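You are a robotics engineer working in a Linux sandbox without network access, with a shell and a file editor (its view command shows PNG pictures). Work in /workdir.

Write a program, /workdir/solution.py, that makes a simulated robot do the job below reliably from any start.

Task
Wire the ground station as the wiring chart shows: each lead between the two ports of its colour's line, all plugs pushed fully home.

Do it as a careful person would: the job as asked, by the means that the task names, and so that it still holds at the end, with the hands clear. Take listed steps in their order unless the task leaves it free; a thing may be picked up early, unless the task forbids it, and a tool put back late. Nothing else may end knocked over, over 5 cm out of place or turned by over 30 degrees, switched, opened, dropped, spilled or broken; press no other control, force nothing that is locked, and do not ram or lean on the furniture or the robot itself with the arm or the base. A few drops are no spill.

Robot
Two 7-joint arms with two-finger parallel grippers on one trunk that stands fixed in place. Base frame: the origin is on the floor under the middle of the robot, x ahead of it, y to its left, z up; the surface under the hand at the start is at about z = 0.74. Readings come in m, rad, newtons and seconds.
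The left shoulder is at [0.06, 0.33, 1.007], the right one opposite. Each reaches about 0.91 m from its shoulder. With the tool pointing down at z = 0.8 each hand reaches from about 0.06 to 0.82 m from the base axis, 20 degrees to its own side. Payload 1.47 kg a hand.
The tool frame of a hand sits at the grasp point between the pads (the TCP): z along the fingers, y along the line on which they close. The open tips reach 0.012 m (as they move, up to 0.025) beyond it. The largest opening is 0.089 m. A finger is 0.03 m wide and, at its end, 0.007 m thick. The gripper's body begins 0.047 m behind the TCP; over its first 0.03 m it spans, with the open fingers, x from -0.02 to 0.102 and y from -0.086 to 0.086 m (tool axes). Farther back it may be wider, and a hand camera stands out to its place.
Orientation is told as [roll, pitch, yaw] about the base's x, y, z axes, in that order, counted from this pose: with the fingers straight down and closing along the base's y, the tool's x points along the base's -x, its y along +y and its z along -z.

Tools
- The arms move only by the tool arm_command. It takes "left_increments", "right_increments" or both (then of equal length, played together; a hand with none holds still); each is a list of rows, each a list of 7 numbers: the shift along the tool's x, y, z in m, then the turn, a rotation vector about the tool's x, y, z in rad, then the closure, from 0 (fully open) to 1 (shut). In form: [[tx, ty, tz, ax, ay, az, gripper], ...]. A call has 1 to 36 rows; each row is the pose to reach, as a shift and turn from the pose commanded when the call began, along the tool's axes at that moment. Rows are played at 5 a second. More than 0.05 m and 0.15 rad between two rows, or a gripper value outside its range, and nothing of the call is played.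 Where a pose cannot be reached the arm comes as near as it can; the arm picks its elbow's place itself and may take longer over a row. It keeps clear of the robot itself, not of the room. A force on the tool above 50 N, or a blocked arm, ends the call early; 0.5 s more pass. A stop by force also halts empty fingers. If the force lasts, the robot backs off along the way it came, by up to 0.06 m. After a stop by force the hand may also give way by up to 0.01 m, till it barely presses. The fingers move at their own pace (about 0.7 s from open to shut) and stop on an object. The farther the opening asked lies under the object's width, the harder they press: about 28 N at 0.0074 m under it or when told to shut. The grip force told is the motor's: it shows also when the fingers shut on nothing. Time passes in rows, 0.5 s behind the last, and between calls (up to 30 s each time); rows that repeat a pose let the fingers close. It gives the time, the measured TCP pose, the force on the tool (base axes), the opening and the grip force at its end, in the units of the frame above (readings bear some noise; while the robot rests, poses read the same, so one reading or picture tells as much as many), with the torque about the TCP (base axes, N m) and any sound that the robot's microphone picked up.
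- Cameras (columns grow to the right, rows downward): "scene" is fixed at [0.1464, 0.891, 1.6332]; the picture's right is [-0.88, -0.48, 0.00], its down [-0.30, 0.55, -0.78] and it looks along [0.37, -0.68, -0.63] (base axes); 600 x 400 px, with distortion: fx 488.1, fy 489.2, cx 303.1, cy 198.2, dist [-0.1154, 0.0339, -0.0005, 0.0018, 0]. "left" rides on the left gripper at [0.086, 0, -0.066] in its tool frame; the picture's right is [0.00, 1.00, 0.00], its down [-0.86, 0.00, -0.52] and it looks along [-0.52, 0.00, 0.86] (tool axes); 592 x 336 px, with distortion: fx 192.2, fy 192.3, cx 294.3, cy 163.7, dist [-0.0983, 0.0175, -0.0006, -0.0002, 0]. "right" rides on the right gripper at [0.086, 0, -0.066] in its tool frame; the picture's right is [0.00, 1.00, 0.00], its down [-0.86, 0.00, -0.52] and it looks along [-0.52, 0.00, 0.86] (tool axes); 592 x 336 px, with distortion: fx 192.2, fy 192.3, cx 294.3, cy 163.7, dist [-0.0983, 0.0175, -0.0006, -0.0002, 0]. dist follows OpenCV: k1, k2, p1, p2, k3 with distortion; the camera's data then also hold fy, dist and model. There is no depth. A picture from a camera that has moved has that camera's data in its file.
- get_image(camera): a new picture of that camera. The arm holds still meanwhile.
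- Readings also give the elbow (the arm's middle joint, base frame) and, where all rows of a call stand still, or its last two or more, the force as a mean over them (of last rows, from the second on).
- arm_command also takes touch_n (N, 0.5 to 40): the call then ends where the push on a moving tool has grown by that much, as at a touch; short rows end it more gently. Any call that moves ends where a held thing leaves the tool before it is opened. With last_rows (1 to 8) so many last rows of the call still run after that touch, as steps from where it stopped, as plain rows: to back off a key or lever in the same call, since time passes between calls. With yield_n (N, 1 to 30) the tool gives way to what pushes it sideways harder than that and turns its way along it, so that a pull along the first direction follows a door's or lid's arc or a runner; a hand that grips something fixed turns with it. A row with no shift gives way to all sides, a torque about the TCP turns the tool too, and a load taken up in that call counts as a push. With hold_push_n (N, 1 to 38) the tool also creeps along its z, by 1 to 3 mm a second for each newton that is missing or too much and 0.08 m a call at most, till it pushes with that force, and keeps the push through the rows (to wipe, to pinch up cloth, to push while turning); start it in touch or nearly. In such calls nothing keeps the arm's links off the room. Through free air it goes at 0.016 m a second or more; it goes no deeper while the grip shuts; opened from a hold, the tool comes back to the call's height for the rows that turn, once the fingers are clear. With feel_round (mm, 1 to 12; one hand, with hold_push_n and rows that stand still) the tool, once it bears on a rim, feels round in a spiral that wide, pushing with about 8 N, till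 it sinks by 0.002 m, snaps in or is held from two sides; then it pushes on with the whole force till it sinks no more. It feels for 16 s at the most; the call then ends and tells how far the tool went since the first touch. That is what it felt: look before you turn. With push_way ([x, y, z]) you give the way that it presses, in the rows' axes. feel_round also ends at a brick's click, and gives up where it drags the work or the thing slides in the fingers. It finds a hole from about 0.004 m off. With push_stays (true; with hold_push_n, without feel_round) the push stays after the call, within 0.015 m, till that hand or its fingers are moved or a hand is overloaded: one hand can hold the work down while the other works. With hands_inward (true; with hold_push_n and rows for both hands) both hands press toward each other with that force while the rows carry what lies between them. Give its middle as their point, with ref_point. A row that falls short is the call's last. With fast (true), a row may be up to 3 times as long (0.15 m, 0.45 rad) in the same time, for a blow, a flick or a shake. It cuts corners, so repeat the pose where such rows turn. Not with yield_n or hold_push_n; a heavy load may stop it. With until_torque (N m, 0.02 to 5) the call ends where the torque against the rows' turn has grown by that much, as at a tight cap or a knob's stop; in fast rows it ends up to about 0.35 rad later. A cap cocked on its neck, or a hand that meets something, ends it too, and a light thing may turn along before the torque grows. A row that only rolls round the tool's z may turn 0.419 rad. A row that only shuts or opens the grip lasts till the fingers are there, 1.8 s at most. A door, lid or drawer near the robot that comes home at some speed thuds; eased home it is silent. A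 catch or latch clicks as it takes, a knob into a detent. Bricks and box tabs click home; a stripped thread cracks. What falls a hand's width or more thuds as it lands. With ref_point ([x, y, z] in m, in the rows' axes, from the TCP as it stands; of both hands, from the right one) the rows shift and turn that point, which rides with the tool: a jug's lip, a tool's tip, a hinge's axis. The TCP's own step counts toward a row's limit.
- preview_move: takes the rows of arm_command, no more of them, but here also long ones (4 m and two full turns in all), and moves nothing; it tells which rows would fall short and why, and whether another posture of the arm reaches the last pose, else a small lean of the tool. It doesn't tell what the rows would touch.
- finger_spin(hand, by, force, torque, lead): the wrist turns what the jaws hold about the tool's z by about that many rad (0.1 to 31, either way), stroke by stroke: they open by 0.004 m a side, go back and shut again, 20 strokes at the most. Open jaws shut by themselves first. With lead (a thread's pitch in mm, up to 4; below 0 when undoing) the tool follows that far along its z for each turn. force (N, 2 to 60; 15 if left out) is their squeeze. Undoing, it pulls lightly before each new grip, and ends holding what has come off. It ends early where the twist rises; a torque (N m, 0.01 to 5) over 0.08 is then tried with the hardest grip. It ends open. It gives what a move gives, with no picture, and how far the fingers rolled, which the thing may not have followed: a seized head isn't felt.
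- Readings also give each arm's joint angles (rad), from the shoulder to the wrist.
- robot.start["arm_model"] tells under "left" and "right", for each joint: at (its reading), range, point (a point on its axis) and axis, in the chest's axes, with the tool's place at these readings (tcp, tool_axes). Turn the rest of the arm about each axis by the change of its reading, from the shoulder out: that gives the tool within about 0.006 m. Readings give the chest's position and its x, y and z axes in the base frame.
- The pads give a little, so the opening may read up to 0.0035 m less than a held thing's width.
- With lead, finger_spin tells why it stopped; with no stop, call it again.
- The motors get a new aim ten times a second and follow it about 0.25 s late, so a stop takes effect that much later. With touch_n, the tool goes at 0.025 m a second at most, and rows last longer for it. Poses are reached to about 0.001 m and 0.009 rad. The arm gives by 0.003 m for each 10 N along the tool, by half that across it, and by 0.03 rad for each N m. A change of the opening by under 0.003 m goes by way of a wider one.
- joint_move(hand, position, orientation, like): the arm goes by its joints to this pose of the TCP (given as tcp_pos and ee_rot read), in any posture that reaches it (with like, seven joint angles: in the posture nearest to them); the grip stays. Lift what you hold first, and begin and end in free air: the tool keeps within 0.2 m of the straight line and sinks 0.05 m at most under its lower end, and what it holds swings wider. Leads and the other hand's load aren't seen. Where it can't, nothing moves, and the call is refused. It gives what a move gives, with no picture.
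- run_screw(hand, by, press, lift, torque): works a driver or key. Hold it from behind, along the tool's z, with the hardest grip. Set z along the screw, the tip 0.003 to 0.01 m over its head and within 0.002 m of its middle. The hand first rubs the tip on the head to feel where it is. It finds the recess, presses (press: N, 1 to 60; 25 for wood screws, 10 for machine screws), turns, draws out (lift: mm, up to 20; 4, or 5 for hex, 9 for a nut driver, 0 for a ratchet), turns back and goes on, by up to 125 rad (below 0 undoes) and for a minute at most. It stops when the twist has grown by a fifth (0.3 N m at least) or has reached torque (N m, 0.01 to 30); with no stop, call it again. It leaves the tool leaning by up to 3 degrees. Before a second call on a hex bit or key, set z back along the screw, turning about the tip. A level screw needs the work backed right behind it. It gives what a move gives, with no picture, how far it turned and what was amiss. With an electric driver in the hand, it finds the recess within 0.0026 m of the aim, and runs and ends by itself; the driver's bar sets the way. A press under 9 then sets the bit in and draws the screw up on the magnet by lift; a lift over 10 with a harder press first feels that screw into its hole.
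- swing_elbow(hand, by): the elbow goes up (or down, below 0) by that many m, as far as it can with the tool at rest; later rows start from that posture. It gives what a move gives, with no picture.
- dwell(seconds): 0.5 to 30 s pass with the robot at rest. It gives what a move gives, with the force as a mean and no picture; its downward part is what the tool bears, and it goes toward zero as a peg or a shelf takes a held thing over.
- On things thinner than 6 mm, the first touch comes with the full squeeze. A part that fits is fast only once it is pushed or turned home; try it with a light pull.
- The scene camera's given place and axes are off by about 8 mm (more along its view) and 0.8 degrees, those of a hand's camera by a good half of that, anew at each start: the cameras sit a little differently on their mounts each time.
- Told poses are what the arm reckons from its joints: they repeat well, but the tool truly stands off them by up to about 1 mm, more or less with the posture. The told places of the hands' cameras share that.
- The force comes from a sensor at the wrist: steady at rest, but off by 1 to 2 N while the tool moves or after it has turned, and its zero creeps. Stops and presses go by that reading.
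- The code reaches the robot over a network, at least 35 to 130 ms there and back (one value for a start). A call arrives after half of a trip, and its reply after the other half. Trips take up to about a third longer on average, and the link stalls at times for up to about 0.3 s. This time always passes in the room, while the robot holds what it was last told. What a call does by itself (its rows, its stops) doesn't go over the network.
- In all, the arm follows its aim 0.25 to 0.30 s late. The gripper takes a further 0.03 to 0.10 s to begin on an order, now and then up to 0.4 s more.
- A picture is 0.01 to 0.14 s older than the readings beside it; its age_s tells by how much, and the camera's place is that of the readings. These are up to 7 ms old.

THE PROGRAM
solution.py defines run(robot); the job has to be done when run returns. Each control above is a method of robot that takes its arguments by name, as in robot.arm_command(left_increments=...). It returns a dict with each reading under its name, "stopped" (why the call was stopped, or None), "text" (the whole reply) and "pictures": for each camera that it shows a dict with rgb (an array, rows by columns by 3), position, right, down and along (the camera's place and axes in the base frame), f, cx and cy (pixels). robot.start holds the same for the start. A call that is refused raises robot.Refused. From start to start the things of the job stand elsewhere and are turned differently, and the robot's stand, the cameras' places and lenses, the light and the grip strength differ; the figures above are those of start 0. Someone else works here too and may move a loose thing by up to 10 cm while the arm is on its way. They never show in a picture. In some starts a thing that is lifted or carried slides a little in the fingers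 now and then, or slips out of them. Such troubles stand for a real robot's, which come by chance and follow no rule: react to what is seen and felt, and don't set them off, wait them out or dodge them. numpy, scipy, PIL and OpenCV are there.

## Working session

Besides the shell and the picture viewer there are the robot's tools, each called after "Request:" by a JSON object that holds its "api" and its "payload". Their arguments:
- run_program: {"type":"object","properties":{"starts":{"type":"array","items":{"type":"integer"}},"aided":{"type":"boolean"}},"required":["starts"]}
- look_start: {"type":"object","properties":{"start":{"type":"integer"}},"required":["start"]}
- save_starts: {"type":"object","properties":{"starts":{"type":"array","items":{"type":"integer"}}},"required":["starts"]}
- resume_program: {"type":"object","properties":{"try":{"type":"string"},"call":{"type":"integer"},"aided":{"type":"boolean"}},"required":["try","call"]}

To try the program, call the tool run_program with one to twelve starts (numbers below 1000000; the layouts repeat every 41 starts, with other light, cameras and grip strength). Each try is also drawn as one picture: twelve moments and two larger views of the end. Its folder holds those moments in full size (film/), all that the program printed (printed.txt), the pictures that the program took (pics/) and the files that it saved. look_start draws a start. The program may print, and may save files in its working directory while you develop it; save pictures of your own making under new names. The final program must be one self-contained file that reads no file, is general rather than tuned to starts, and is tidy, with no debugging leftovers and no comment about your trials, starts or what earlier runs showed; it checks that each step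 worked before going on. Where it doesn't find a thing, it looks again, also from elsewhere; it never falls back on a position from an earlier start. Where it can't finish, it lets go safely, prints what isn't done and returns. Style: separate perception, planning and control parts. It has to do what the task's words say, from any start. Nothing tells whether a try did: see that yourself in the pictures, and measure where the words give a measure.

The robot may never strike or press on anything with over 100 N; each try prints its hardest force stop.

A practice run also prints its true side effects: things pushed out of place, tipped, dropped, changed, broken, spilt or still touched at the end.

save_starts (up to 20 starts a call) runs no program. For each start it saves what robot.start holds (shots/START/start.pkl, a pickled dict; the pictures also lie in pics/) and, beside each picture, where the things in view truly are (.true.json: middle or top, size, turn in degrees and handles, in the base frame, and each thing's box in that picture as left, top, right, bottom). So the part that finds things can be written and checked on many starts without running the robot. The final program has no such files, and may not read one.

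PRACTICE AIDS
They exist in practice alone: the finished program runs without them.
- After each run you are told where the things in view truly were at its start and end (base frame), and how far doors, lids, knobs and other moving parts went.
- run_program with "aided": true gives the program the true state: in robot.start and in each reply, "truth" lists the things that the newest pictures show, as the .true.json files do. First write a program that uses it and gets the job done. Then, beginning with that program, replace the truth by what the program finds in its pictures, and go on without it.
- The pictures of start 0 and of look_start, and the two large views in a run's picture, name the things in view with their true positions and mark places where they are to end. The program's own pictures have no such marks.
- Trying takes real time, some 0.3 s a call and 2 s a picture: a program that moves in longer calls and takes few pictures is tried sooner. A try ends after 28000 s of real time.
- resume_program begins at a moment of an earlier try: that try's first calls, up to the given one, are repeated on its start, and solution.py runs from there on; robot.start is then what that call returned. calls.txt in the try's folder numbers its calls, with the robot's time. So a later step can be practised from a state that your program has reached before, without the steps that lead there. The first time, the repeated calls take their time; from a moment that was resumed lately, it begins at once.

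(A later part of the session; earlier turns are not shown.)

```bash
cd /workdir && cat src/30_leads.py src/35_cables.py
```

```text
# ============================================================================ perception: leads

GRIPPER_OUTLINE = np.array([(x, side * y, z) for side in (1, -1) for x, y, z in (
    (0.017, 0.024, 0.028), (0.017, 0.043, -0.014), (0.022, 0.066, -0.045), (0.022, 0.06, -0.075))])


def on_mat(points, margin=0.0):
    return (points[..., 0] > -MAT_DEPTH - margin) & (np.abs(points[..., 1]) < MAT_HALF_WIDTH + margin)


@dataclass
class Plug:
    """The pose of a plug body's middle, heading toward the pin; seat is 0 or 1 in the left or right port."""
    pose: np.ndarray
    likeness: float = 0.0
    seat: int = None

    @property
    def tail(self):
        return self.along(-0.02)

    def along(self, distance):
        return self.pose[:3] + np.multiply.outer(distance, attitude(self.pose[3:])[:, 0])


class Sight:
    """What one view shows of the leads. Its maps hold NaN where it cannot tell."""

    def __init__(self, view):
        self.view = view
        rows, columns = view.rgb.shape[:2]
        coarse = np.stack(np.meshgrid(np.arange(1.5, columns, 4), np.arange(1.5, rows, 4)), -1)
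        table = cv2.resize(view.on_level(coarse, 0.0), (columns, rows))
        gripper = view.project(view.tool[:3] + GRIPPER_OUTLINE @ tool_axes(view.tool).T)
        usable = ((table[..., 0] < -0.002) & (length(table - view.position) < 0.42)).astype(np.uint8)
        usable = cv2.fillConvexPoly(usable, cv2.convexHull(gripper.astype(np.int32)), 0) > 0
        mat = usable & on_mat(table)
        strengths = self._strengths(np.median(view.rgb[mat], 0) if mat.any() else view.rgb.mean((0, 1)))
        self.strength, self.inwardness = {}, {}
        for colour, strength in strengths.items():
            covered = np.any([strengths[other] > 0.5 for other in HUES if other != colour], 0) & (strength < 0.5)
            self.strength[colour] = np.where(usable, strength, np.nan)
            self.inwardness[colour] = np.where(usable & ~covered, self._inwardness(strength), np.nan)

    def _strengths(self, white):
        """For each colour, how clearly each pixel shows something narrow of that colour."""
        view = self.view
        span = int(view.focal[0] * 0.03 / view.position[2]) | 1
        kernel = np.ones((span, span), np.uint8)
        shade = cv2.GaussianBlur(view.rgb, (0, 0), 0.6) / white
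        hue, saturation = hue_and_saturation(shade + 0.05)
        strengths = {}
        for colour, middle in HUES.items():
            strength = saturation / SATURATIONS[colour] * np.clip((0.62 - np.abs(wrapped(hue - middle))) / 0.3, 0, 1)
            strengths[colour] = strength - cv2.morphologyEx(strength, cv2.MORPH_OPEN, kernel, iterations=2)
        value = shade.mean(2)
        fingers = [[(FINGER_HALF_WIDTH, side * (WORK_OPENING / 2 + 0.006), z) for side in (1, -1)]
                   for z in np.linspace(-0.015, 0.005, 9)]
        black = np.median(sample(value, view.project(view.tool[:3] + fingers @ tool_axes(view.tool).T)))
        ground = cv2.morphologyEx(cv2.GaussianBlur(value, (0, 0), 1.5), cv2.MORPH_CLOSE, kernel)
        darkness = (ground - value).clip(0) / np.maximum(ground - black, 0.15)
        darkness *= np.sqrt(np.clip((0.25 - saturation) / 0.1, 0, 1))
        around = np.ones((11, 11), np.uint8)
        faintest = 0.8 + 0.3 * cv2.dilate(np.max(list(strengths.values()), 0) * 2, around).clip(0, 1)
        darkest = cv2.dilate(cv2.GaussianBlur(darkness, (0, 0), 0.8), around)
        strengths["black"] = 1.1 * (darkness / np.maximum(darkest, faintest)) ** 2
        return strengths

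    @staticmethod
    def _inwardness(strength):
        """How many pixels deep each pixel lies inside an outline; below zero outside."""
        inside = (cv2.resize(strength, None, fx=2, fy=2) > 0.5).astype(np.uint8)
        inward, outward = (cv2.distanceTransform(mask, cv2.DIST_L2, 5).clip(0.5, 60) for mask in (inside, 1 - inside))
        return cv2.resize(inward - outward, None, fx=0.5, fy=0.5, interpolation=cv2.INTER_AREA) / 2

    def strength_at(self, colour, points):
        return sample(self.strength[colour], self.view.project(points), np.nan)

    def inwardness_at(self, colour, points):
        return sample(self.inwardness[colour], self.view.project(points), np.nan) * self.view.pixel_size(points)


def known_mean(values, axis=None):
    return np.nansum(values, axis) / np.maximum(np.isfinite(values).sum(axis), 1)


def pieces(beads):
    """For each bead, the number of the unbroken piece that it belongs to."""
    tree = cKDTree(beads[:, :2])
    return connected_components(tree.sparse_distance_matrix(tree, 0.014), directed=False)[1]


def find_beads(sights, colour):
    """Balls [x, y, z, radius] that fill what is seen of a colour; the other views give each its height."""
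    heights = np.arange(-0.03, 0.09 if colour in HUES else 0.047, 0.002)
    lying = np.abs(heights - 0.004) < 0.003
    found = [np.empty((0, 5))]
    for sight in sights:
        inwardness = np.nan_to_num(sight.inwardness[colour])
        ridge = (inwardness > 0.1) & (inwardness > cv2.dilate(inwardness, np.ones((3, 3), np.uint8)) - 0.4)
        if not ridge.any():
            continue
        points = sight.view.on_level(np.argwhere(ridge)[:, None, ::-1], heights[:, None])
        radii = inwardness[ridge][:, None] * sight.view.pixel_size(points)
        support = np.zeros_like(radii)
        for other in sights:
            if other is not sight:
                agreement = (other.inwardness_at(colour, points) + 0.0007) / (radii + 0.0007)
                nearness = np.minimum(sight.view.pixel_size(points) / other.view.pixel_size(points), 1) ** 2
                support += np.nan_to_num(np.clip(agreement, -1.2, 1.1)) * nearness
        allowed = support > np.where(lying, -0.1, 0.5)
        score = np.where(allowed, support - 15 * np.abs(heights - radii), -np.inf)
        best = np.dstack([points, radii, score])[np.arange(len(score)), score.argmax(1)]
        found.append(best[allowed.any(1)])
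    beads = np.concatenate(found)
    beads = beads[on_mat(beads, 0.11) & (beads[:, 3] < 0.011)]
    beads = beads[np.argsort(-beads[:, 4])]
    beads = beads[np.unique(np.round(beads[:, :3] / [0.0015, 0.0015, 0.02]), axis=0, return_index=True)[1], :4]
    piece = pieces(beads)
    return beads[np.bincount(piece, on_mat(beads))[piece] >= 4]


def body_edges():
    """Points on the edges of a plug's body, each with its edge's direction and its two faces' normals."""
    half = np.array([BODY_LENGTH, BODY_WIDTH, BODY_WIDTH]) / 2
    edges = []
    for axis, one, two in product(range(3), (1, -1), (1, -1)):
        direction, first, second = np.roll(np.eye(3), -axis, 0) * [[1], [one], [two]]
        for share in np.linspace(-0.8, 0.8, 6) if axis == 0 else (-0.65, 0, 0.65):
            edges.append([(first + second + share * direction) * half, direction, first, second])
    return np.transpose(edges, (1, 0, 2))


def outline_strengths(sight, colour, poses, reach):
    """The colour's strength so many pixels inside and outside the outlines of bodies at these poses."""
    points, directions, first, second = body_edges()[:, None] @ np.swapaxes(attitude(poses[:, 3:]), 1, 2)
    points = points + poses[:, None, :3]
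    rays = points - sight.view.position
    on_outline = (first * rays).sum(-1) * (second * rays).sum(-1) < 0
    outward = unit(np.cross(directions, rays))
    outward *= (np.sign((outward * (first + second)).sum(-1)) * sight.view.pixel_size(points))[..., None]
    return [np.where(on_outline, sight.strength_at(colour, points + step * outward), np.nan)
            for step in (0.3 - reach, 0.3 + reach)]


def fit_body(sights, colour, guess):
    """The pose of a plug's body whose outline has the most contrast in the views, by a narrowing search."""
    random = np.random.default_rng(0)
    middle, spread = guess, np.diag([0.003, 0.003, 0.002, 0.25, 0.08, 0.08]) ** 2
    for reach in np.linspace(2.4, 1.3, 12):
        poses = random.multivariate_normal(middle, spread, 160)
        sunk = BODY_WIDTH / 2 + np.abs(np.sin(poses[:, 4:])) @ [BODY_LENGTH / 2, BODY_WIDTH / 2] - poses[:, 2]
        score = -20 * np.maximum(sunk - 0.0005, 0) - 0.1 * np.abs(poses[:, 4:]).sum(1)
        for sight in sights:
            inside, outside = outline_strengths(sight, colour, poses, reach)
            score += np.nansum(inside - outside, 1) / (24 * len(sights))
        best = poses[np.argsort(-score)[:24]]
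        middle, spread = best.mean(0), 0.25 * spread + 0.75 * (best - middle).T @ (best - middle) / len(best)
    return middle


def fit_plug(sights, colour, guess):
    """The plug near a guessed pose; its back is the end that the cable leaves."""
    sights = [sight for sight in sights if np.isfinite(sight.strength_at(colour, guess[None, None, :3]))]
    sights = sorted(sights, key=lambda sight: length(sight.view.position - guess[:3]))[:3]
    if not sights:
        return Plug(guess)
    plug = Plug(fit_body(sights, colour, guess))
    ends = plug.along(np.outer([1, -1], np.linspace(0.021, 0.031, 6)))
    front, back = known_mean([sight.strength_at(colour, ends) for sight in sights], (0, 2))
    if front > back:
        plug.pose[3:] = wrapped(plug.pose[3:] * [1, -1, -1] + [np.pi, 0, 0])
    outlines = np.array([outline_strengths(sight, colour, plug.pose[None], 2.2) for sight in sights])
    plug.likeness = known_mean(np.minimum(outlines[:, 0], 1) - outlines[:, 1]) - 0.4 * max(0.4 - abs(front - back), 0)
    return plug


def find_plugs(sights, colour, beads):
    """The loose plugs among the thick beads, the most convincing first."""
    thick = beads[(beads[:, 3] > 0.0042) & (beads[:, 2] > -0.003), :3]
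    plugs = []
    for _ in range(5):
        crowds = [thick[near] for near in cKDTree(thick).query_ball_point(thick, 0.014) if len(near) >= 4]
        if not crowds:
            break
        crowd = max(crowds, key=lambda crowd: len(crowd) * (1 if on_mat(crowd[0], 0.02) else 0.1))
        guess = pose(crowd.mean(0), bearing(main_direction(crowd[:, :2])))
        plug = fit_plug(sights, colour, guess)
        plug.likeness -= 0.15 * (not on_mat(plug.pose, 0.02))
        print("   candidate", colour, len(crowd), plug.pose, round(plug.likeness, 2))  #DEV
        plugs.append(plug)
        thick = thick[distances(thick, np.r_[crowd, plug.along(np.linspace(-0.025, 0.015, 9))]) > 0.005]
    kept = []
    for plug in sorted(plugs, key=lambda plug: -plug.likeness):
        if plug.likeness > 0.28 and all(length(plug.pose[:3] - other.pose[:3]) > 0.01 for other in kept):
            kept.append(plug)
    return kept
# ============================================================================ perception: whole leads

LINE_POINTS = 121


@dataclass
class Lead:
    """A lead as it lies. Its line starts at its first plug; beneath names the leads that lie on it."""
    colour: str
    ports: np.ndarray
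    plugs: list
    line: np.ndarray
    beneath: set = field(default_factory=set)

    @property
    def seats(self):
        return [plug.seat for plug in self.plugs if plug.seat is not None]

    @property
    def loose(self):
        return [plug for plug in self.plugs if plug.seat is None]

    @property
    def seen_whole(self):
        return len(self.plugs) == 2 and (not self.loose or abs(run_along(self.line)[-1] - CABLE_LENGTH) < 0.045)

    def balls(self):
        """Balls [x, y, z, radius] that fill the lead."""
        bodies = [np.c_[plug.along(np.linspace(-0.012, 0.018, 7)), np.full(7, BODY_WIDTH / 2)] for plug in self.plugs]
        return np.concatenate([np.c_[self.line, np.full(len(self.line), CABLE_RADIUS)], *bodies])


class CableMap:
    """The table from above, as cells that are cheap to pass where one lead's beads lie."""
    CELL, CORNER, SHAPE = 0.002, -0.45, (226, 451)

    def __init__(self, beads, other_beads):
        self.beads = beads[:, :3]
        hidden = self._distance(other_beads) < 0.005
        self.cost = np.minimum(1 + (self._distance(beads) / 0.0012) ** 2, np.where(hidden, 12, 40))
        self.cost[::self.SHAPE[1]] = 1e6

    def _cells(self, points):
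        indices = np.round((np.asarray(points)[..., :2] - self.CORNER) / self.CELL).astype(int)
        return np.ravel_multi_index(indices.T, self.SHAPE, "clip")

    def _distance(self, points):
        empty = np.ones(self.SHAPE, np.uint8)
        empty.flat[self._cells(points)] = 0
        return cv2.distanceTransform(empty, cv2.DIST_L2, 5).ravel() * self.CELL

    def _spread(self, cost, sources):
        width = self.SHAPE[1]
        cells = np.arange(len(cost) - width - 1)
        neighbours = cells + np.array([[1], [width], [width - 1], [width + 1]])
        weights = (cost[cells] + cost[neighbours]) / 2 * np.sqrt([[1], [1], [2], [2]])
        graph = coo_matrix((weights.ravel(), (np.tile(cells, 4), neighbours.ravel())), shape=(len(cost),) * 2)
        return dijkstra(graph, False, self._cells(sources), return_predecessors=True, min_only=True)[:2]

    def _farthest(self, sources):
        """The bead that lies farthest along the cable from all sources."""
        piece = pieces(self.beads)
        costs, before = self._spread(self.cost, sources or self.beads[piece == np.bincount(piece).argmax()][:1])
        cells = self._cells(self.beads)
        worth = -0.2 * costs[cells]
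        while (cells >= 0).any():
            worth += cells >= 0
            cells = np.where(cells >= 0, before[cells], -1)
        return self.beads[worth.argmax()]

    def _route(self, cost, start, goal):
        before, cells = self._spread(cost, [goal])[1], [self._cells(start)]
        while before[cells[-1]] >= 0:
            cells.append(before[cells[-1]])
        return np.transpose(np.unravel_index(cells, self.SHAPE)) * self.CELL + self.CORNER

    def _raised(self, way):
        """The line along a way over the table, at the height of the beads."""
        way = resampled(way, LINE_POINTS)
        heights = np.median(self.beads[cKDTree(self.beads[:, :2]).query(way, 9)[1], 2], 1)
        return resampled(np.c_[gaussian_filter1d(way, 1.2, axis=0, mode="nearest"),
                               gaussian_filter1d(median_filter(heights, 7), 2, mode="nearest")], LINE_POINTS)

    def trace(self, ends):
        """The cable's middle line, of which up to two ends are known."""
        while len(ends) < 2:
            ends = ends + [self._farthest(ends)]
        way = self._route(self.cost, *ends)
        if run_along(self._raised(way))[-1] < 0.8 * CABLE_LENGTH:
            loop = self._farthest(ends)
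            way = self._route(self.cost, ends[0], loop)
            way = np.r_[way, self._route(np.maximum(self.cost, 8 * (self._distance(way) < 0.004)), loop, ends[1])]
        return self._raised(way)

    def doubt(self, line):
        """How far a line falls short of being a whole cable that was really seen."""
        unseen = np.mean(self.cost[self._cells(line)] > 20)
        return 3 * unseen + min(5 * max(abs(run_along(line)[-1] - CABLE_LENGTH) - 0.015, 0), 0.4)


def seated_plug(sights, colour, ports, seat):
    """A plug that was put in a port, the more convincing the more its tail shows."""
    plug = Plug(pose(ports[seat] - BODY_LENGTH / 2 * AHEAD), seat=seat)
    tail = plug.along(np.linspace(-0.027, -0.017, 4))[:, None] + np.outer([-0.002, 0, 0.002], LEFT)
    strengths = np.array([sight.strength_at(colour, tail) for sight in sights]).max(2).clip(0, 1)
    plug.likeness = 0.3 + (known_mean(strengths) if np.isfinite(strengths).any() else 0.5)
    return plug


def assemble_lead(colour, ports, candidates, cable):
    """The lead between the two candidate plugs that are the most convincing together with their cable."""
    best, best_score = None, -np.inf
    for plugs in (list(plugs) for count in (2, 1, 0) for plugs in combinations(candidates, count)):
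        score = sum(plug.likeness for plug in plugs)
        if score > best_score:
            line = cable.trace([plug.tail for plug in plugs])
            score -= cable.doubt(line)
            if score > best_score:
                best, best_score = Lead(colour, ports, plugs, line), score
    return best


def unbrokenness(sight, lead, index):
    """How little the look of a cable changes at a point of its line; NaN where the view cannot tell."""
    stretch = lead.line[np.clip(index + np.arange(-8, 9), 0, LINE_POINTS - 1)]
    aside = np.cross(unit(stretch[10] - stretch[6]), UP)
    points = resampled(stretch, 49)[:, None] + np.outer(np.linspace(-0.0025, 0.0025, 9), aside)
    strengths = sight.strength_at(lead.colour, points)
    if np.isnan(strengths).any():
        return np.nan
    shades = sample(sight.view.rgb, sight.view.project(points))
    usual = np.median(shades[np.arange(len(shades)), strengths.argmax(1)], 0)
    return -length(shades[17:32] - usual).min(1).max()


def mark_crossings(sights, leads):
    """Notes which lead lies on which: at a crossing the upper cable is higher and looks unbroken."""
    for one, other in combinations(leads, 2):
        gaps, nearest = cKDTree(other.line[:, :2]).query(one.line[:, :2])
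        for index in find_peaks(-gaps, height=-0.003, distance=8)[0]:
            look = known_mean([unbrokenness(sight, one, index) - unbrokenness(sight, other, nearest[index])
                               for sight in sights])
            rise = one.line[index, 2] - other.line[nearest[index], 2]
            lower, upper = (other, one) if look / 30 + rise / 0.002 > 0 else (one, other)
            lower.beneath.add(upper.colour)
    for lower, upper in permutations(leads, 2):
        for plug in lower.loose:
            gaps = distances(upper.line[:, :2], plug.along(np.linspace(-0.015, 0.012, 10))[:, :2])
            if gaps.min() < 0.003:
                over = upper.line[gaps.argmin(), 2] > plug.pose[2]
                (lower if over else upper).beneath.add((upper if over else lower).colour)


def find_leads(sights, wiring, seats):
    """The leads that can be seen; seats tells for each colour the ports that were plugged."""
    beads = {colour: find_beads(sights, colour) for colour in COLOURS}
    coloured = np.concatenate([beads[colour] for colour in HUES])
    beads["black"] = beads["black"][distances(beads["black"][:, :2], coloured[:, :2]) > 0.003]
    leads = []
    for colour, ports in wiring.items():
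        if len(beads[colour]) >= 20:
            seated = [seated_plug(sights, colour, ports, seat) for seat in sorted(seats[colour])]
            loose = [plug for plug in find_plugs(sights, colour, beads[colour])
                     if all(length(plug.pose[:3] - other.tail) > 0.02 for other in seated)]
            cable = CableMap(beads[colour], np.concatenate([beads[other] for other in COLOURS if other != colour]))
            leads.append(assemble_lead(colour, ports, seated + loose, cable))
    mark_crossings(sights, leads)
    return leads
```

```bash
cd /workdir && cat src/40_grasps.py src/50_arms.py
```

```text
# ============================================================================ planning: grasps and paths

TILT = 0.42
HOLD = pose_carrying([FINGER_HALF_WIDTH, 0, FINGER_REACH], [-0.0164, 0, -0.005], 0, TILT)[:3]
HAND_CORNERS = np.array([(x, side * y, z) for side in (1, -1) for x, y, z in (
    (-0.015, 0.019, 0.0255), (0.015, 0.019, 0.0255), (-0.02, 0.075, -0.047), (0.02, 0.075, -0.047),
    (-0.058, 0.035, -0.065), (0.102, 0.04, -0.047))])
WRIST_LENGTH, ARM_REACH = 0.247, 0.708
HANGING_LENGTH, LIFTING_OFFSET = 0.25, 0.042


@dataclass
class CableGrasp:
    """A grasp across a cable: run is how far along it from its middle, inward points into the lead's loop."""
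    point: np.ndarray
    inward: float
    run: float = 0.0
    opening: float = WORK_OPENING

    @property
    def offset(self):
        return abs(self.run)

    @property
    def cost(self):
        return self.offset + 14 * max(self.offset - 0.015, 0) + 0.15 * (self.opening < WORK_OPENING)

    def tool(self, side):
        return pose(self.point + (FINGER_REACH - CABLE_RADIUS) * UP, wrapped(self.inward + side * np.pi / 2))


@dataclass
class Option:
    """One way to do a step: the hand, its path and how far its fingers open for the grasp."""
    hand: str
    path: list
    opening: float = WORK_OPENING


def within_reach(frame, hand, tool, leeway=0.0):
    """A quick estimate, for planning, of whether a hand can take a pose."""
    tip, wrist = frame.to_base([tool[:3], tool[:3] - WRIST_LENGTH * tool_axes(tool)[:, 2]]) * [1, SIDE[hand], 1]
    return max(length(wrist - SHOULDER) - ARM_REACH, 0.2 - tip[0], 0.18 - length((tip - SHOULDER)[:2])) < leeway


def clear_of_devices(tool):
    return (tool[0] + HAND_CORNERS @ tool_axes(tool)[0]).max() < -0.003


def clearance(tool, balls, opening=WORK_OPENING):
    """How far the fingers, the slot between them and the camera stay from the balls."""
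    x, y, z = ((balls[:, :3] - tool[:3]) @ tool_axes(tool)).T
    fingers = np.max([np.abs(x) - FINGER_HALF_WIDTH, np.abs(y) - opening / 2 - FINGER_THICKNESS,
                      z - FINGER_REACH - 0.002], 0)
    camera = np.max([np.abs(x - 0.06) - 0.045, np.abs(y) - 0.035, z + 0.047], 0)
    return np.min(np.minimum(fingers, camera) - balls[:, 3], initial=np.inf)


def plug_grasp(plug_pose):
    """The tool pose that holds a plug at this pose."""
    yaw, pitch = plug_pose[3:5]
    return pose(plug_pose[:3] + attitude([yaw, pitch, 0]) @ HOLD, yaw, TILT + pitch)


def resting(plug):
    """A loose plug's pose, without the error in height and pitch where it plainly lies flat."""
    x, y, z, yaw, pitch, _ = plug.pose
    if z < BODY_WIDTH / 2 + 0.0015 and abs(pitch) < 0.07:
        return pose([x, y, BODY_WIDTH / 2], yaw)
    return pose([x, y, max(z, (BODY_WIDTH + BODY_LENGTH * abs(pitch)) / 2)], yaw, pitch)


def hindrances(plug, lead, leads):
    """What keeps the fingers from a plug: the colours of leads, and "place" if it is unseen or at the devices."""
    tool = plug_grasp(resting(plug))
    found = set() if plug.likeness and clear_of_devices(tool) else {"place"}
    for other in leads:
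        balls = other.balls()
        if other is lead:
            balls = balls[distances(balls[:, :2], plug.along(np.linspace(-0.04, 0.02, 13))[:, :2]) > 0.007]
        if clearance(tool, balls) < 0.0005:
            found.add(other.colour)
    return found


def winding(line):
    """Above zero where a line runs anticlockwise, seen from above."""
    return np.cross(line - line[0], np.roll(line, -1, 0) - line[0])[:, 2].sum()


def balls_of_others(lead, leads):
    return np.concatenate([np.empty((0, 4))] + [other.balls() for other in leads if other is not lead])


def cable_grasps(lead, leads):
    """The grasps with room for the fingers along a lead's cable, the best for lifting it first."""
    line, own, others = lead.line, lead.balls(), balls_of_others(lead, leads)
    first, last = (8 if end < len(lead.plugs) else 18 for end in range(2))
    grasps = []
    for index in range(first, LINE_POINTS - last, 2):
        point = line[index - 5:index + 6].mean(0)
        lowest = CABLE_RADIUS if on_mat(point, 0.03) else min(point[2], CABLE_RADIUS)
        point[2] = max(point[2] - 0.009, lowest)
        inward = bearing(line[index + 5] - line[index - 5]) + np.copysign(np.pi / 2, winding(line))
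        grasp = CableGrasp(point, inward, (index / (LINE_POINTS - 1) - 0.5) * CABLE_LENGTH)
        balls = np.r_[others, np.delete(own, np.s_[max(index - 12, 0):min(index + 13, LINE_POINTS)], 0)]
        balls[:, 2] = np.maximum(balls[:, 2], CABLE_RADIUS) + 0.007
        if clearance(grasp.tool(1), balls) < 0.002:
            grasp.opening = NARROW_OPENING
        if (clearance(grasp.tool(1), balls, grasp.opening) > 0.001
                and any(clear_of_devices(grasp.tool(side)) for side in (1, -1))):
            grasps.append(grasp)
    return sorted(grasps, key=lambda grasp: grasp.cost)


def hoist_path(lead, grasp, side):
    """The way on which the hand peels a lead off the table until it hangs clear, without dragging its plugs."""
    forward, height = (lead.line[[0, -1]].mean(0) - grasp.point) * [1, 1, 0], HANGING_LENGTH + grasp.offset
    return [shifted(grasp.tool(side), along * forward + up * height * UP)
            for along, up in ((0.18, 0.4), (0.59, 0.8), (1, 1), (0.9, 1.16))]


def can_lift(frame, hand, lead, grasp):
    return grasp.offset < LIFTING_OFFSET and all(
        within_reach(frame, hand, tool) for tool in [grasp.tool(1), *hoist_path(lead, grasp, 1)[2:]])


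def laying_path(grasp, side, spot):
    """The way on which the hand lays a hanging lead down, plugs first, to end at the spot."""
    yaw = grasp.tool(side)[3]
    end = pose(spot[:3] + (FINGER_REACH + 0.004) * UP, yaw + wrapped(spot[3] + side * np.pi / 2 - yaw))
    scale = 1 + grasp.offset / HANGING_LENGTH
    forward = heading(spot[3]) * min(0.215 * scale, (-0.085 - spot[0]) / np.cos(spot[3]))
    return [shifted(end, along * forward + up * scale * UP) for along, up in (
        (0.9, 0.285), (1, 0.245), (1, 0.215), (0.68, 0.17), (0.28, 0.1), (0.04, 0.012), (0, 0))]


def hopping_path(grasp, side, place, turn, height):
    """The way on which the hand takes a piece of cable to a place nearby, while the rest stays on the table."""
    start = grasp.tool(side)
    end = pose([*place[:2], FINGER_REACH + 0.004], start[3] + turn)
    return [at_height(start, end[2] + height), shifted(end, height * UP), shifted(end, 0.012 * UP), end]


def roomy_place(places, piece, lead, leads, wanted):
    """Of the places near the wanted one, that which leaves the most room around piece (points about the place)."""
    room = distances(places[:, None, :2] + piece[:, :2], balls_of_others(lead, leads)[:, :2]).min(1)
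    return places[np.argmax(np.minimum(room, 0.04) - 0.15 * length(places - wanted))]


def nudge_shift(lead, leads):
    """A short shift of a lead that frees the middle of its cable and keeps it on the mat."""
    shifts = np.array([distance * heading(yaw) for distance in (0.035, 0.05, 0.07, 0.1)
                       for yaw in np.arange(0, 2 * np.pi, np.pi / 12)])
    moved = lead.balls()[:, :3] + shifts[:, None]
    astray = (~on_mat(moved, 0.01) | (moved[..., 0] > -0.02)).sum(1)
    middle = lead.line[LINE_POINTS // 2 - 5:LINE_POINTS // 2 + 6]
    return roomy_place(shifts[astray == astray.min()], middle, lead, leads, 0)


def free_place(lead, leads, plug, seat, frame):
    """A place for the loose plug of a half wired lead, from which one hand can plug it in; None if there is none."""
    port, partner = lead.ports[seat], lead.ports[1 - seat]
    places = [np.array([x, y, BODY_WIDTH / 2]) for x in np.arange(-0.22, -0.07, 0.015)
              for y in port[1] + np.arange(-0.2, 0.2, 0.01)]
    places = [place for place in places if on_mat(place, -0.02) and length(place - partner) < 0.68 * CABLE_LENGTH
              and (place - partner)[1] / (port - partner)[1] > 0.4
              and any(all(within_reach(frame, hand, plug_grasp(pose(end))) for end in (place, port)) for hand in HANDS)]
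    if not places:
        return None
    wanted = (plug.pose[:3] + port - 0.1 * AHEAD) / 2
    return roomy_place(np.array(places), np.outer([-0.03, 0, 0.02], AHEAD), lead, leads, wanted)


def nearest_hands(frame, point):
    return sorted(HANDS, key=lambda hand: -SIDE[hand] * frame.to_base(point)[1])


def cable_options(frame, grasps, onward):
    """The ways to take one of the grasps and go on along onward(grasp, side), the best first."""
    options = []
    for number, grasp in enumerate(grasps[:7:3]):
        for rank, hand in enumerate(nearest_hands(frame, (grasp.point + onward(grasp, 1)[-1][:3]) / 2)):
            for side in (1, -1):
                path = [shifted(grasp.tool(side), 0.07 * UP), grasp.tool(side)] + onward(grasp, side)
                if (clear_of_devices(path[1]) and clear_of_devices(path[-1])
                        and all(within_reach(frame, hand, tool, 0.015) for tool in path)):
                    options.append((number + 2 * rank + 4 * (side != SIDE[hand]), Option(hand, path, grasp.opening)))
    return [option for _, option in sorted(options, key=lambda ranked: ranked[0])]


def shift_options(frame, lead, leads, spot):
    """The ways to lift a lead by the middle of its cable, carry it hanging and lay it down at spot."""
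    return cable_options(frame, [grasp for grasp in cable_grasps(lead, leads) if grasp.offset < LIFTING_OFFSET],
                         lambda grasp, side: hoist_path(lead, grasp, side) + laying_path(grasp, side, spot))


def handy_grasps(frame, lead, leads):
    return [grasp for grasp in cable_grasps(lead, leads)
            if on_mat(grasp.point, 0.01) and any(within_reach(frame, hand, grasp.tool(1)) for hand in HANDS)]


def nudge_options(frame, lead, leads):
    """The ways to draw a lead aside so that it can be lifted by its middle."""
    shift = nudge_shift(lead, leads)
    return cable_options(frame, handy_grasps(frame, lead, leads),
                         lambda grasp, side: hopping_path(grasp, side, grasp.point + shift, 0, 0.02))


def freeing_options(frame, lead, leads, plug, seat):
    """The ways to take a plug that cannot go straight to its port to a better place, by the cable behind it."""
    place = free_place(lead, leads, plug, seat, frame)
    if place is None:
        return []

    def onward(grasp, side):
        rest, yaw = CABLE_LENGTH / 2 - grasp.run + 0.02, bearing(plug.pose[:3] - grasp.point)
        turn = np.clip(-yaw, -0.9, 0.9) * ramp(rest, 0.12, 0.07)
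        return hopping_path(grasp, side, place - rest * heading(yaw + turn), turn, min(0.02 + rest, 0.09))

    grasps = [grasp for grasp in handy_grasps(frame, lead, leads) if grasp.run > 0 and all(
        length(tool[:3] - lead.plugs[0].tail) < 0.9 * (CABLE_LENGTH / 2 + grasp.run) for tool in onward(grasp, 1))]
    return cable_options(frame, sorted(grasps, key=lambda grasp: -grasp.run), onward)


def plug_options(frame, plug, port):
    """The ways to take a loose plug to a port."""
    start, end = plug_grasp(resting(plug)), plug_grasp(pose(port - 0.01 * AHEAD))
    return [Option(hand, [shifted(start, 0.09 * UP), start, at_height(start, 0.095), at_height(end, 0.095), end])
            for hand in nearest_hands(frame, (start[:3] + port) / 2 + 0.1 * start[3] * LEFT)
            if within_reach(frame, hand, start, 0.015) and within_reach(frame, hand, end, 0.015)]
# ============================================================================ control: arms

POSTURES = {"main": ([0.40, 0.22, 1.0], [1.3, -0.6, -0.8, 2.3, -0.4, 1.3, -2.4]),
            "turned": ([0.40, 0.35, 1.0], [-1.3, -0.4, 1.2, 2.3, 0.4, 1.3, 2.9]),
            "parked": ([0.33, 0.52, 1.05], [1.3, -0.6, -0.8, 2.3, -0.4, 1.3, -2.4])}
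TRAVEL_HEIGHT = 0.25


class Setback(Exception):
    """A step did not work."""


class Arms:
    """Moves the hands along paths of poses and keeps track of the poses commanded."""

    def __init__(self, robot):
        self.robot, self.readings, self.heard = robot, robot.start, ""
        self.closure = {hand: 0.0 for hand in HANDS}
        self.aim = {hand: np.zeros(6) for hand in HANDS}
        self.posture = dict.fromkeys(HANDS)
        self.calibrate(Frame(), {hand: np.zeros(6) for hand in HANDS})

    def calibrate(self, frame, mounts):
        self.frame, self.mounts = frame, mounts
        self.aim = {hand: self.measured(hand) for hand in HANDS}

    def measured(self, hand):
        roll, pitch, yaw = self.readings[hand + "_ee_rot"]
        yaw = self.aim[hand][3] + wrapped(yaw - self.frame.yaw - self.aim[hand][3])
        return pose(self.frame.from_base(self.readings[hand + "_tcp_pos"]), yaw, -pitch, roll)

    def width(self, hand):
        return self.readings[hand + "_width"]

    def look(self, hand):
        picture = self.robot.get_image(camera=hand)["pictures"][hand]
        return View(picture, self.measured(hand), self.frame, self.mounts[hand])

    def _steps(self, hand, path, stride, swing=0.12):
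        steps, last = [], self.aim[hand]
        for goal in path:
            count = max(length(goal[:3] - last[:3]) / stride, length(goal[3:] - last[3:]) / swing, 1)
            steps += list(np.linspace(last, goal, int(np.ceil(count - 1e-6)) + 1)[1:])
            last = goal
        return steps

    def _rows(self, steps):
        rows = {}
        for hand, poses in steps.items():
            poses, axes = np.array(poses), tool_axes(self.aim[hand])
            rows[hand + "_increments"] = np.column_stack([
                (poses[:, :3] - self.aim[hand][:3]) @ axes, Rotation.from_matrix(axes.T @ tool_axes(poses)).as_rotvec(),
                np.full(len(poses), self.closure[hand])]).tolist()
        return rows

    def can_reach(self, hand, path):
        try:
            reply = self.robot.preview_move(**self._rows({hand: self._steps(hand, path, 1.0, 0.8)}))
        except self.robot.Refused:
            return False
        return "fall short" not in reply["text"]

    def play(self, paths, stride=0.045, rest=0, **options):
        """Plays the hands' paths together; returns why they did not get to the end, or None."""
        steps = {hand: self._steps(hand, path, stride) for hand, path in paths.items()}
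        count = max(map(len, steps.values())) + rest
        steps = {hand: poses + poses[-1:] * (count - len(poses)) for hand, poses in steps.items()}
        self.heard = ""
        self.posture.update(dict.fromkeys(paths))
        for first in range(0, count, 24):
            part = {hand: poses[first:first + 24] for hand, poses in steps.items()}
            self.readings = self.robot.arm_command(**self._rows(part), **options)
            self.heard += str(self.readings.get("heard", ""))
            behind = [hand for hand, poses in part.items() if not self._followed(hand, poses)]
            if self.readings["stopped"] or behind:
                return self.readings["stopped"] or f"the {behind[0]} hand fell short"
        return None

    def _followed(self, hand, poses):
        """Works out the pose commanded after a call that was to play poses; tells whether the hand is there."""
        start, self.aim[hand] = self.aim[hand], poses[-1]
        reached = self.measured(hand)
        if self.readings["stopped"]:
            line = np.concatenate([np.linspace(a, b, 50) for a, b in zip([start] + poses, poses)])
            self.aim[hand] = line[nearest_pose(line, reached)]
        there = "out of reach" not in self.readings["text"] and length((reached - self.aim[hand])[:3]) < 0.02
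        if not there or "now the measured one" in self.readings["text"]:
            self.aim[hand] = reached
        return there

    def follow(self, hand, path, stride=0.045, rest=0):
        """Plays one hand's path, going on past poses that the arm only comes near."""
        for _ in range(4):
            steps = self._steps(hand, path, stride)
            trouble = self.play({hand: path}, stride, rest)
            if not trouble or self.readings["stopped"]:
                break
            path = steps[nearest_pose(steps, self.aim[hand]) + 2:] or steps[-1:]
        return trouble

    def move(self, hand, path, stride=0.045, rest=0):
        """Follows a path that has to be followed to its end."""
        trouble = self.follow(hand, path, stride, rest)
        if trouble:
            raise Setback(trouble)

    def feel(self, hand, goal, newtons, stride):
        """Goes toward goal until the hand meets that force; tells whether it did."""
        return bool(self.play({hand: [goal]}, stride=stride, touch_n=newtons))

    def set_opening(self, hand, opening):
        """Takes effect with the hand's next move."""
        self.closure[hand] = float(np.clip(1 - opening / FULL_OPENING, 0, 1))

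    def grip(self, hand, opening):
        self.set_opening(hand, opening)
        self.play({hand: [self.aim[hand]]}, rest=1)

    def settle(self, hand, path, stride):
        """Follows a path through free air; later moves make up for what the hand is off at its end."""
        self.move(hand, path, stride=stride, rest=2)
        self.aim[hand] = self.measured(hand)

    def rise(self, hand):
        """Lifts a hand to where it can travel freely; tells whether it is that high."""
        tool = self.aim[hand]
        if tool[2] < TRAVEL_HEIGHT - 0.01:
            self.follow(hand, [at_height(tool, max(tool[2], 0.1)), at_height(held_back(tool, 0.11), TRAVEL_HEIGHT)])
        return self.aim[hand][2] > TRAVEL_HEIGHT - 0.08

    def take_posture(self, hand, posture):
        """Brings an empty hand's arm into one of the postures; tells whether it could."""
        if self.posture[hand] != posture and self.rise(hand):
            (x, y, z), joints = POSTURES[posture]
            try:
                self.readings = self.robot.joint_move(hand=hand, position=[x, SIDE[hand] * y, z],
                                                      orientation=[0, 0, 0], like=joints)
            except self.robot.Refused as refusal:
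                print(f"The {hand} arm cannot take its {posture} posture: {refusal}")
                return False
            self.aim[hand] = np.zeros(6)
            self.aim[hand] = self.measured(hand)
            self.posture[hand] = None if self.readings["stopped"] else posture
        return self.posture[hand] == posture

    def come_home(self):
        for hand in sorted(HANDS, key=lambda hand: SIDE[hand] * self.aim[hand][1]):
            self.take_posture(hand, "main")

    def choose(self, options, attempt=0):
        """Makes ready for the first option within reach and returns it; later attempts start later."""
        first = attempt % max(len(options), 1)
        options = options[first:] + options[:first]
        for posture, hand in product(("main", "turned"), dict.fromkeys(option.hand for option in options)):
            if self.take_posture(OTHER[hand], "parked") and self.take_posture(hand, posture):
                for option in options:
                    if option.hand == hand and self.can_reach(hand, option.path):
                        return option
        return None
```

```bash
cd /workdir && cat src/60_looking.py src/70_handling.py; cat sim.py simq.py
```

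```text
# ============================================================================ control: looking


def look_with_both(arms, left_pose, middle):
    """Takes a view with each hand, at poses that mirror each other about the line y = middle."""
    goals = {hand: shifted(left_pose * [1, side, 1, side, 1, side], middle * LEFT) for hand, side in SIDE.items()}
    if arms.play({hand: [goal] for hand, goal in goals.items()}, rest=2):
        for hand, goal in goals.items():
            arms.play({hand: [goal]}, rest=2)
    return [(hand, arms.look(hand)) for hand in HANDS]


def survey_ports(arms):
    """Finds the ports, calibrates the hand cameras on them and sets the station's frame."""

    def sighted(left_pose, middle):
        return [(hand, view, find_rings(view)) for hand, view in look_with_both(arms, left_pose, middle)]

    for ahead, middle, farther in ((0.40, 0.0, 0.0), (0.44, 0.06, 0.02), (0.37, -0.06, -0.015)):
        rings = sighted(pose([ahead, 0.19, TOLD_TABLE + 0.24], 0, 0.45), middle)
        for back, aside, *angles in ((0.10, 0.15, 0, 0.55, 0), (0.10, 0.2, 0, 0.5, 0.25), (0.12, 0.22, -0.45, 0.3, 0),
                                     (0.10, 0.2, 0, 0.5, -0.25), (0.12, 0.19, 0.45, 0.35, 0)):
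            row = ring_row([place for _, _, places in rings for place in places], 1)
            print("rough row", len(row), [len(places) for _, _, places in rings])  #DEV
            if len(row) < 3:
                break
            rings += sighted(pose([np.median(row[:, 0]) - back - farther, aside, TOLD_TABLE + 0.115], *angles),
                             row[[0, -1], 1].mean())
        measured = measure_ports(rings)
        if measured:
            mounts, ports = measured
            print("mounts", {hand: mount.round(5).tolist() for hand, mount in mounts.items()})  #DEV
            print("ports", ports.round(5).tolist())  #DEV
            arms.calibrate(station_frame(ports), mounts)
            return arms.frame.from_base(ports)
    raise Setback("the row of ports was not found")


def read_chart(arms, ports):
    """For each colour, its left and its right port."""
    readings = []
    for back, aside, height in ((0.06, 0.16, 0.30), (0.03, 0.15, 0.33), (0.09, 0.2, 0.32), (0.04, 0.22, 0.28)):
        for _, view in look_with_both(arms, pose([-back, aside, height], -0.15, 0.95), 0.0):
            readings += chart_readings(view, ports)
        wiring = agreed_wiring(readings)
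        print("chart", Counter(readings))  #DEV
        if wiring:
            return {colour: ports[np.array(wiring) == colour] for colour in COLOURS}
    raise Setback("the wiring chart could not be read")


def overview(arms, offset=0.0):
    """Sights of the whole mat; offset moves all viewpoints."""
    for hand in HANDS:
        arms.set_opening(hand, WORK_OPENING)
    return [Sight(view)
            for back, tilt, middle in ((0.11, 0.1, 0.09), (0.28, -0.1, 0.09), (0.28, -0.1, -0.09), (0.11, 0.1, -0.09))
            for _, view in look_with_both(arms, pose([-back, 0.18, 0.18], 0, tilt), middle + offset)]


def look_closely(arms, hand, colour, plug):
    """The plug as it lies now, seen from three places near it."""
    sights = []
    for ahead, aside, up in ((0.03, 0.07, 0.115), (0.03, -0.07, 0.115), (-0.035, 0, 0.075)):
        place = Frame(plug.pose[:3], plug.pose[3]).to_base([ahead, SIDE[hand] * aside, up])
        tool = pose(np.minimum(place, [-0.06, 1, 1]), plug.pose[3], TILT)
        while not clear_of_devices(shifted(tool, 0.01 * AHEAD)):
            tool = shifted(tool, -0.005 * AHEAD)
        arms.play({hand: [tool]}, rest=2)
        sights.append(Sight(arms.look(hand)))
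    seen = fit_plug(sights, colour, plug.pose)
    print("CLOSE", colour, plug.pose, round(plug.likeness, 2), seen.pose, round(seen.likeness, 2))  #DEV
    if seen.likeness < 0.6 * plug.likeness or length(seen.tail - plug.tail) > 0.008:
        raise Setback(f"the {colour} plug is no longer where it was seen")
    return seen


def confirm_cable(arms, hand, lead, point):
    """Checks from where the hand is that the cable still runs through point as it did."""
    near = lead.line[length(lead.line - point) < 0.06]
    around = 0.002 * np.array(list(product((-1, 0, 1), repeat=3)))
    strengths = Sight(arms.look(hand)).strength_at(lead.colour, near[:, None] + around).max(1)
    print("CONFIRM", lead.colour, np.isfinite(strengths).mean(), known_mean(strengths.clip(0, 0.6)) / 0.6)  #DEV
    if np.isfinite(strengths).any() and known_mean(strengths.clip(0, 0.6)) < 0.4:
        raise Setback(f"the {lead.colour} lead is no longer where it was seen")
# ============================================================================ control: handling

PLUG_WIDTHS, CABLE_WIDTHS = (0.0105, 0.0135), (0.0008, 0.0052)
SPRING_ROOM = 0.02  # A bent cable that is let go this high cannot spring up past the pads.
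CREEP = 0.0014
PROBE_FORCE, SEATING_FORCE = 6, 17
PROBE_OFFSETS = 0.002 * np.array([(0, 0, 0), (0, 0, 1), (0, 0, -1), (0, 1, 0), (0, -1, 0), (0, 0, 2), (0, 0, -2),
                                  (0, 1, 1), (0, -1, 1), (0, 1, -1), (0, -1, -1)])


def holds(arms, hand, widths):
    return widths[0] < arms.width(hand) < widths[1]


def take_hold(arms, hand, tool, widths, overshoot):
    """Feels the way down to a grasp, or a little beyond it, and shuts the fingers on something of that width."""
    arms.move(hand, [shifted(tool, 0.045 * UP), shifted(tool, 0.017 * UP)], stride=0.025)
    if arms.feel(hand, shifted(tool, -overshoot * UP), 3, CREEP):
        if arms.aim[hand][2] > tool[2] + 0.0025:
            raise Setback("a finger came down on something")
        arms.move(hand, [shifted(arms.aim[hand], 0.0008 * UP)])
    arms.grip(hand, 0)
    if not holds(arms, hand, widths):
        width = arms.width(hand)
        arms.grip(hand, WORK_OPENING)
        raise Setback(f"the fingers shut to {width * 1000:.1f} mm")


def carry(arms, hand, path, widths, rest):
    arms.move(hand, path, stride=0.02, rest=rest)
    if not holds(arms, hand, widths):
        raise Setback("the lead slipped out of the fingers")


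def let_go(arms, hand):
    arms.grip(hand, WORK_OPENING)
    arms.play({hand: [shifted(arms.aim[hand], 0.05 * UP - 0.02 * np.sin(arms.aim[hand][4]) * heading(arms.aim[hand][3]))]},
              stride=0.02)


def set_down(arms, hand):
    """Lowers whatever the hand holds onto the table, away from the devices, and lets go."""
    if arms.width(hand) > CABLE_WIDTHS[0]:
        tool = arms.aim[hand]
        back = np.clip(tool[0] - 0.6 * tool[2], min(tool[0], 0.03 - MAT_DEPTH), -0.11) - tool[0]
        arms.play({hand: [held_back(tool, 0.09), at_height(shifted(tool, back * AHEAD), 0.05)]},
                  stride=0.02)
        arms.feel(hand, at_height(arms.aim[hand], 0.031), 3, 0.004)
    let_go(arms, hand)


def move_cable(arms, lead, options, attempt):
    """Takes a lead by its cable along one of the options; False if none is within reach."""
    choice = arms.choose(options, attempt)
    if not choice:
        return False
    hand, path = choice.hand, choice.path
    print("SHIFT" if len(path) > 7 else "FREE", lead.colour, hand, path[1], path[-1], choice.opening)  #DEV
    arms.move(hand, path[:1], rest=2)
    confirm_cable(arms, hand, lead, path[1][:3] - FINGER_REACH * UP)
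    arms.set_opening(hand, choice.opening)
    take_hold(arms, hand, path[1], CABLE_WIDTHS, 0.004)
    for first in range(2, len(path) - 1, 3):
        carry(arms, hand, path[:-1][first:first + 3], CABLE_WIDTHS, 5)
        first == 5 and SNAP(hand)  #DEV
    arms.feel(hand, path[-1], 3, 0.004)
    arms.move(hand, [shifted(path[-1], SPRING_ROOM * UP)], stride=0.01)
    let_go(arms, hand)
    return True


class HeldPlug:
    """A plug that a hand takes up from the pose where it lies."""

    def __init__(self, arms, hand, colour, lying):
        self.arms, self.hand, self.colour = arms, hand, colour
        take_hold(arms, hand, plug_grasp(lying), PLUG_WIDTHS, 0.0015)
        tool = arms.measured(hand)
        self.offset = (lying[:3] - tool[:3]) @ tool_axes(tool) * [1, 0, 1]
        self.tilt = tool[4] - lying[4]
        INHAND(self, "gripped")  #DEV

    def tool_at(self, middle):
        return pose_carrying(self.offset, middle, 0, self.tilt)

    def bring(self, middle):
        """Carries the plug over everything on the table, to end heading for the ports."""
        start, goal = self.arms.aim[self.hand], self.tool_at(middle)
        aloft = [at_height(held_back(tool, 0.085), 0.095) for tool in (start, goal)]
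        carry(self.arms, self.hand, aloft + [goal], PLUG_WIDTHS, 1)

    def insert(self, port):
        """Finds the hole by touch and pushes the plug in; returns the gap that is left, None if it did not enter."""
        arms, hand, pin = self.arms, self.hand, PIN_LENGTH[self.colour]
        home = self.tool_at(port - BODY_LENGTH / 2 * AHEAD)
        self.bring(port - 0.055 * AHEAD)
        INHAND(self, "brought", port)  #DEV
        for offset in PROBE_OFFSETS:
            start = shifted(home, offset - (pin + 0.005) * AHEAD)
            arms.settle(hand, [start], 0.01)
            arms.move(hand, [start])
            for force, depth in ((PROBE_FORCE, 0.002), (SEATING_FORCE, 0.012)):
                arms.feel(hand, shifted(home, offset + depth * AHEAD), force, CREEP)
                gap = home[0] - arms.measured(hand)[0]
                print("PUSH", offset * 1000, force, round(gap * 1000, 1), arms.heard)  #DEV
                if gap > pin - 0.001:
                    break
            if "snap" in arms.heard or gap < pin - 0.004:
                return gap
            if not holds(arms, hand, PLUG_WIDTHS):
                raise Setback("the plug slipped out of the fingers")
            arms.move(hand, [start], stride=0.005)
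        return None


def press_home(arms, hand, port, gap=0.0):
    """Grips a plug that stands about gap out of its port and pushes it; returns how far it went in."""
    tool = plug_grasp(pose(port - (BODY_LENGTH / 2 + max(gap, 0.004)) * AHEAD - 0.003 * UP))
    take_hold(arms, hand, tool, PLUG_WIDTHS, 0)
    start = arms.measured(hand)[0]
    arms.feel(hand, shifted(arms.aim[hand], 0.02 * AHEAD), SEATING_FORCE, CREEP)
    travel = arms.measured(hand)[0] - start
    print("PRESS", port, round(travel * 1000, 1), arms.heard)  #DEV
    let_go(arms, hand)
    return travel


def plug_in(arms, colour, plug, port, attempt):
    """Puts a loose plug in a port; False if no hand reaches both."""
    choice = arms.choose(plug_options(arms.frame, plug, port), attempt)
    if not choice:
        return False
    hand, path = choice.hand, choice.path
    lying = resting(look_closely(arms, hand, colour, plug))
    if not arms.can_reach(hand, path[1:]) and arms.choose([choice]):
        arms.move(hand, path[:1])
    gap = HeldPlug(arms, hand, colour, lying).insert(port)
    if gap is None:
        raise Setback(f"the {colour} plug did not go into its port")
    snapped = "snap" in arms.heard
    let_go(arms, hand)
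    for _ in range(3):
        if snapped and gap < 0.002:
            break
        travel = press_home(arms, hand, port, gap)
        gap, snapped = gap - travel, travel < 0.001 or "snap" in arms.heard
    SEATED(arms, hand, colour, port)  #DEV
    return True
"""idealised world for the planner: sim.py n [seed0]"""
from scenes import *
import dev, io, contextlib, pickle
from multiprocessing import Pool
PY=np.array([0.27,0.226,0.15,0.076,0.032,-0.012,-0.08,-0.124,-0.22,-0.268]); W=np.array(['blue','yellow','red','red','blue','black','yellow','green','green','black'])
PORTS=np.c_[0*PY,PY,0*PY+0.034]; WIRING={c:PORTS[W==c] for c in COLOURS}
def bez(a,b):
    t=np.linspace(0,1,80)[:,None]; best=None
    for k in np.arange(0.02,0.3,0.002):
        p1,p2=a.tail-k*heading(a.pose[3]),b.tail-k*heading(b.pose[3]); P=[a.tail,(a.tail+p1)/2,p1,p2,(b.tail+p2)/2,b.tail]
        c=sum(m*t**i*(1-t)**(5-i)*p for i,(m,p) in enumerate(zip((1,5,10,10,5,1),P)))
        if run_along(c)[-1]>CABLE_LENGTH: break
    c=resampled(c,LINE_POINTS); s=np.linspace(0,CABLE_LENGTH,LINE_POINTS)
    c[:,2]=0.002+np.maximum((a.tail[2]-0.002)*ramp(s,0.21,0.06),(b.tail[2]-0.002)*ramp(s[::-1],0.21,0.06)); return c
class World:
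    def __init__(s,seed):
        r=s.r=np.random.default_rng(seed); s.frame=Frame([r.choice([.535,.585,.635]),r.choice([-.09,-.04,.01,.01,.01,.06,.11]),0.74]); s.P={}; s.L={}; s.ev=[]; s.closure={h:0 for h in HANDS}
        box=dict(red=(-.14,-.035,.02),yellow=(-.18,-.17,-.03),green=(-.21,.12,.285),blue=(-.205,-.29,-.15),black=(-.16,.025,.14))
        U=resampled(np.array([(-0.02,.026,.002)]+[(-.172-.026*np.sin(a),.026*np.cos(a),.002) for a in np.linspace(0,np.pi,20)]+[(-.02,-.026,.002)]),LINE_POINTS)
        for c in r.permutation(COLOURS):
            for _ in range(200):
                yaw=r.uniform(-.6,.6); F=Frame([r.uniform(box[c][0],-.045),r.uniform(*box[c][1:]),0],yaw); P=[Plug(pose(F.to_base([0,y,0.006]),yaw),0.7) for y in (.026,-.026)]; l=F.to_base(U)
                if on_mat(l,0.045).all() and all(length(p.pose[:2]-q.pose[:2])>0.036 for o in s.L for q in s.P[o] for p in P): break
            s.put(c,P,l)
    def put(s,c,P,line=None,top=True):
        if top: s.P.pop(c,0); s.L.pop(c,0)
        s.P[c]=P; s.L[c]=bez(*P) if line is None else line
    def leads(s):
        o=list(s.P); return [Lead(c,WIRING[c],s.P[c],s.L[c],{u for u in o[o.index(c)+1:] if distances(s.L[c][:,:2],s.L[u][:,:2]).min()<0.003}) for c in COLOURS]
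def move_cable(w,lead,options,attempt):
    options=[o for o in options if all(within_reach(w.frame,o.hand,t,0.005) for t in o.path)]
    if not options: return False
    path=options[attempt%len(options)].path; c=lead.colour; r=w.r
    if r.random()<0.05: w.ev.append('!'); raise Setback('x')
    if len(path)>7:
        yaw=wrapped(2*(path[-1][3]-np.pi/2))/2; F=Frame(path[-1][:3]*[1,1,0],yaw+r.normal(0,.04))
        w.ev.append(f'{c[:3]}>({path[-1][0]:.2f},{path[-1][1]:.2f},{yaw:.1f})'+'UNDER'*bool(lead.beneath)); w.put(c,[Plug(pose(F.to_base([0.183+r.normal(0,.007),y+r.normal(0,.007),0.006]),F.yaw+r.normal(0,.05)),0.7) for y in (.044,-.044)])
    elif not lead.seats:
        d=(path[-1]-path[1])[:3]*[1,1,0]; w.ev.append(f'{c[:3]}~'); w.put(c,[Plug(shifted(p.pose,d),0.7) for p in lead.plugs],lead.line+d,False)
    else:
        p=lead.loose[0]; t=path[-1][3]-path[1][3]; q=Frame(path[-1][:3],t).to_base(p.pose[:3]-path[1][:3]); w.ev.append(f'{c[:3]}FREE'); w.put(c,[lead.plugs[0],Plug(pose([*q[:2],0.006],p.pose[3]+t),0.7)],top=False)
    return True
def plug_in(w,c,plug,port,attempt):
    if not plug_options(w.frame,plug,port): return False
    if w.r.random()<0.04: w.ev.append('!'); raise Setback('x')
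    L=w.leads(); lead=L[COLOURS.index(c)]; h=hindrances(plug,lead,L)
    if h: w.ev.append(f'{c[:3]}HIND'); raise Setback('x')
    seat=int(port[1]<WIRING[c][:,1].mean()); new=Plug(pose(port-0.015*AHEAD),1,seat); o=[p for p in w.P[c] if p is not plug][0]; tag=''
    if o.seat is None:
        v=o.pose[:3]-port; sg=1 if seat else -1; k=ramp(port[0]-plug.pose[0],0.09,0.19)
        tag='FAR'*bool(length(v)>0.29)+'CROSS'*bool(v[1]*sg<-0.01)+'UNDER'*any(len(L[COLOURS.index(u)].seats)<2 for u in lead.beneath)
        o=Plug(pose(o.pose[:3]+[0.03*k,sg*0.025*k,0],o.pose[3]+sg*0.95*k),0.7)
    w.put(c,[new,o] if o.seat is None or seat==0 else [o,new])
    if o.seat is not None: tag='OVER'*any(c in l.beneath and not l.seats for l in w.leads())
    w.ev.append(f'{c[:3]}{seat}{tag}'); return True
dev.move_cable=move_cable; dev.plug_in=plug_in
def one(seed,draw=False):
    w=World(seed); job=Job(w); job.wiring=WIRING; ims=[]; out=io.StringIO()
    with contextlib.redirect_stdout(out):
        for k in range(16 if draw else 40):
            L=w.leads()
            if draw:
                T=Top(res=0.0026)
                for l in L:
                    T.line(l.line,PAL[l.colour]); [T.plug(p.pose,PAL[l.colour]) for p in l.plugs]
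                T.text(k,col=(0,0,255)); ims.append(T.im)
            if all(len(l.seats)==2 for l in L): break
            try: job.take_step(L); job.setbacks=0
            except Setback as e:
                job.setbacks+=1
                if str(e)!='x': w.ev.append('STUCK')
                if w.ev.count('STUCK')>3: k=40; break
    if draw:
        print(out.getvalue()[:int(sys.argv[3]) if len(sys.argv)>3 else 2500]); ims=(ims+[ims[0]*0]*20)[:16]; cv2.imwrite('v/a.png',np.vstack([np.hstack(ims[i:i+4]) for i in range(0,16,4)]))
    return seed,k,' '.join(w.ev),w.frame.origin[:2]
if __name__=='__main__':
    if sys.argv[1]=='d': print(one(int(sys.argv[2]),True))
    else:
        s0=int(sys.argv[2]) if len(sys.argv)>2 else 0
        R=Pool(2).map(one,range(s0,s0+int(sys.argv[1])),1)
        for r in R:
            if r[1]>24: print(r[0],r[1],r[3],r[2][:420])
        print(np.mean([r[1] for r in R]),sorted(Counter(r[1] for r in R).items()),{t:[r[0] for r in R if t in r[2]] for t in ('FAR','CROSS','UNDER','OVER','HIND','STUCK','FREE')})
from sim import *
for r in Pool(2).map(one,[int(a) for a in sys.argv[1:]],1): print(r[0],r[1],r[3],r[2][:330])
```

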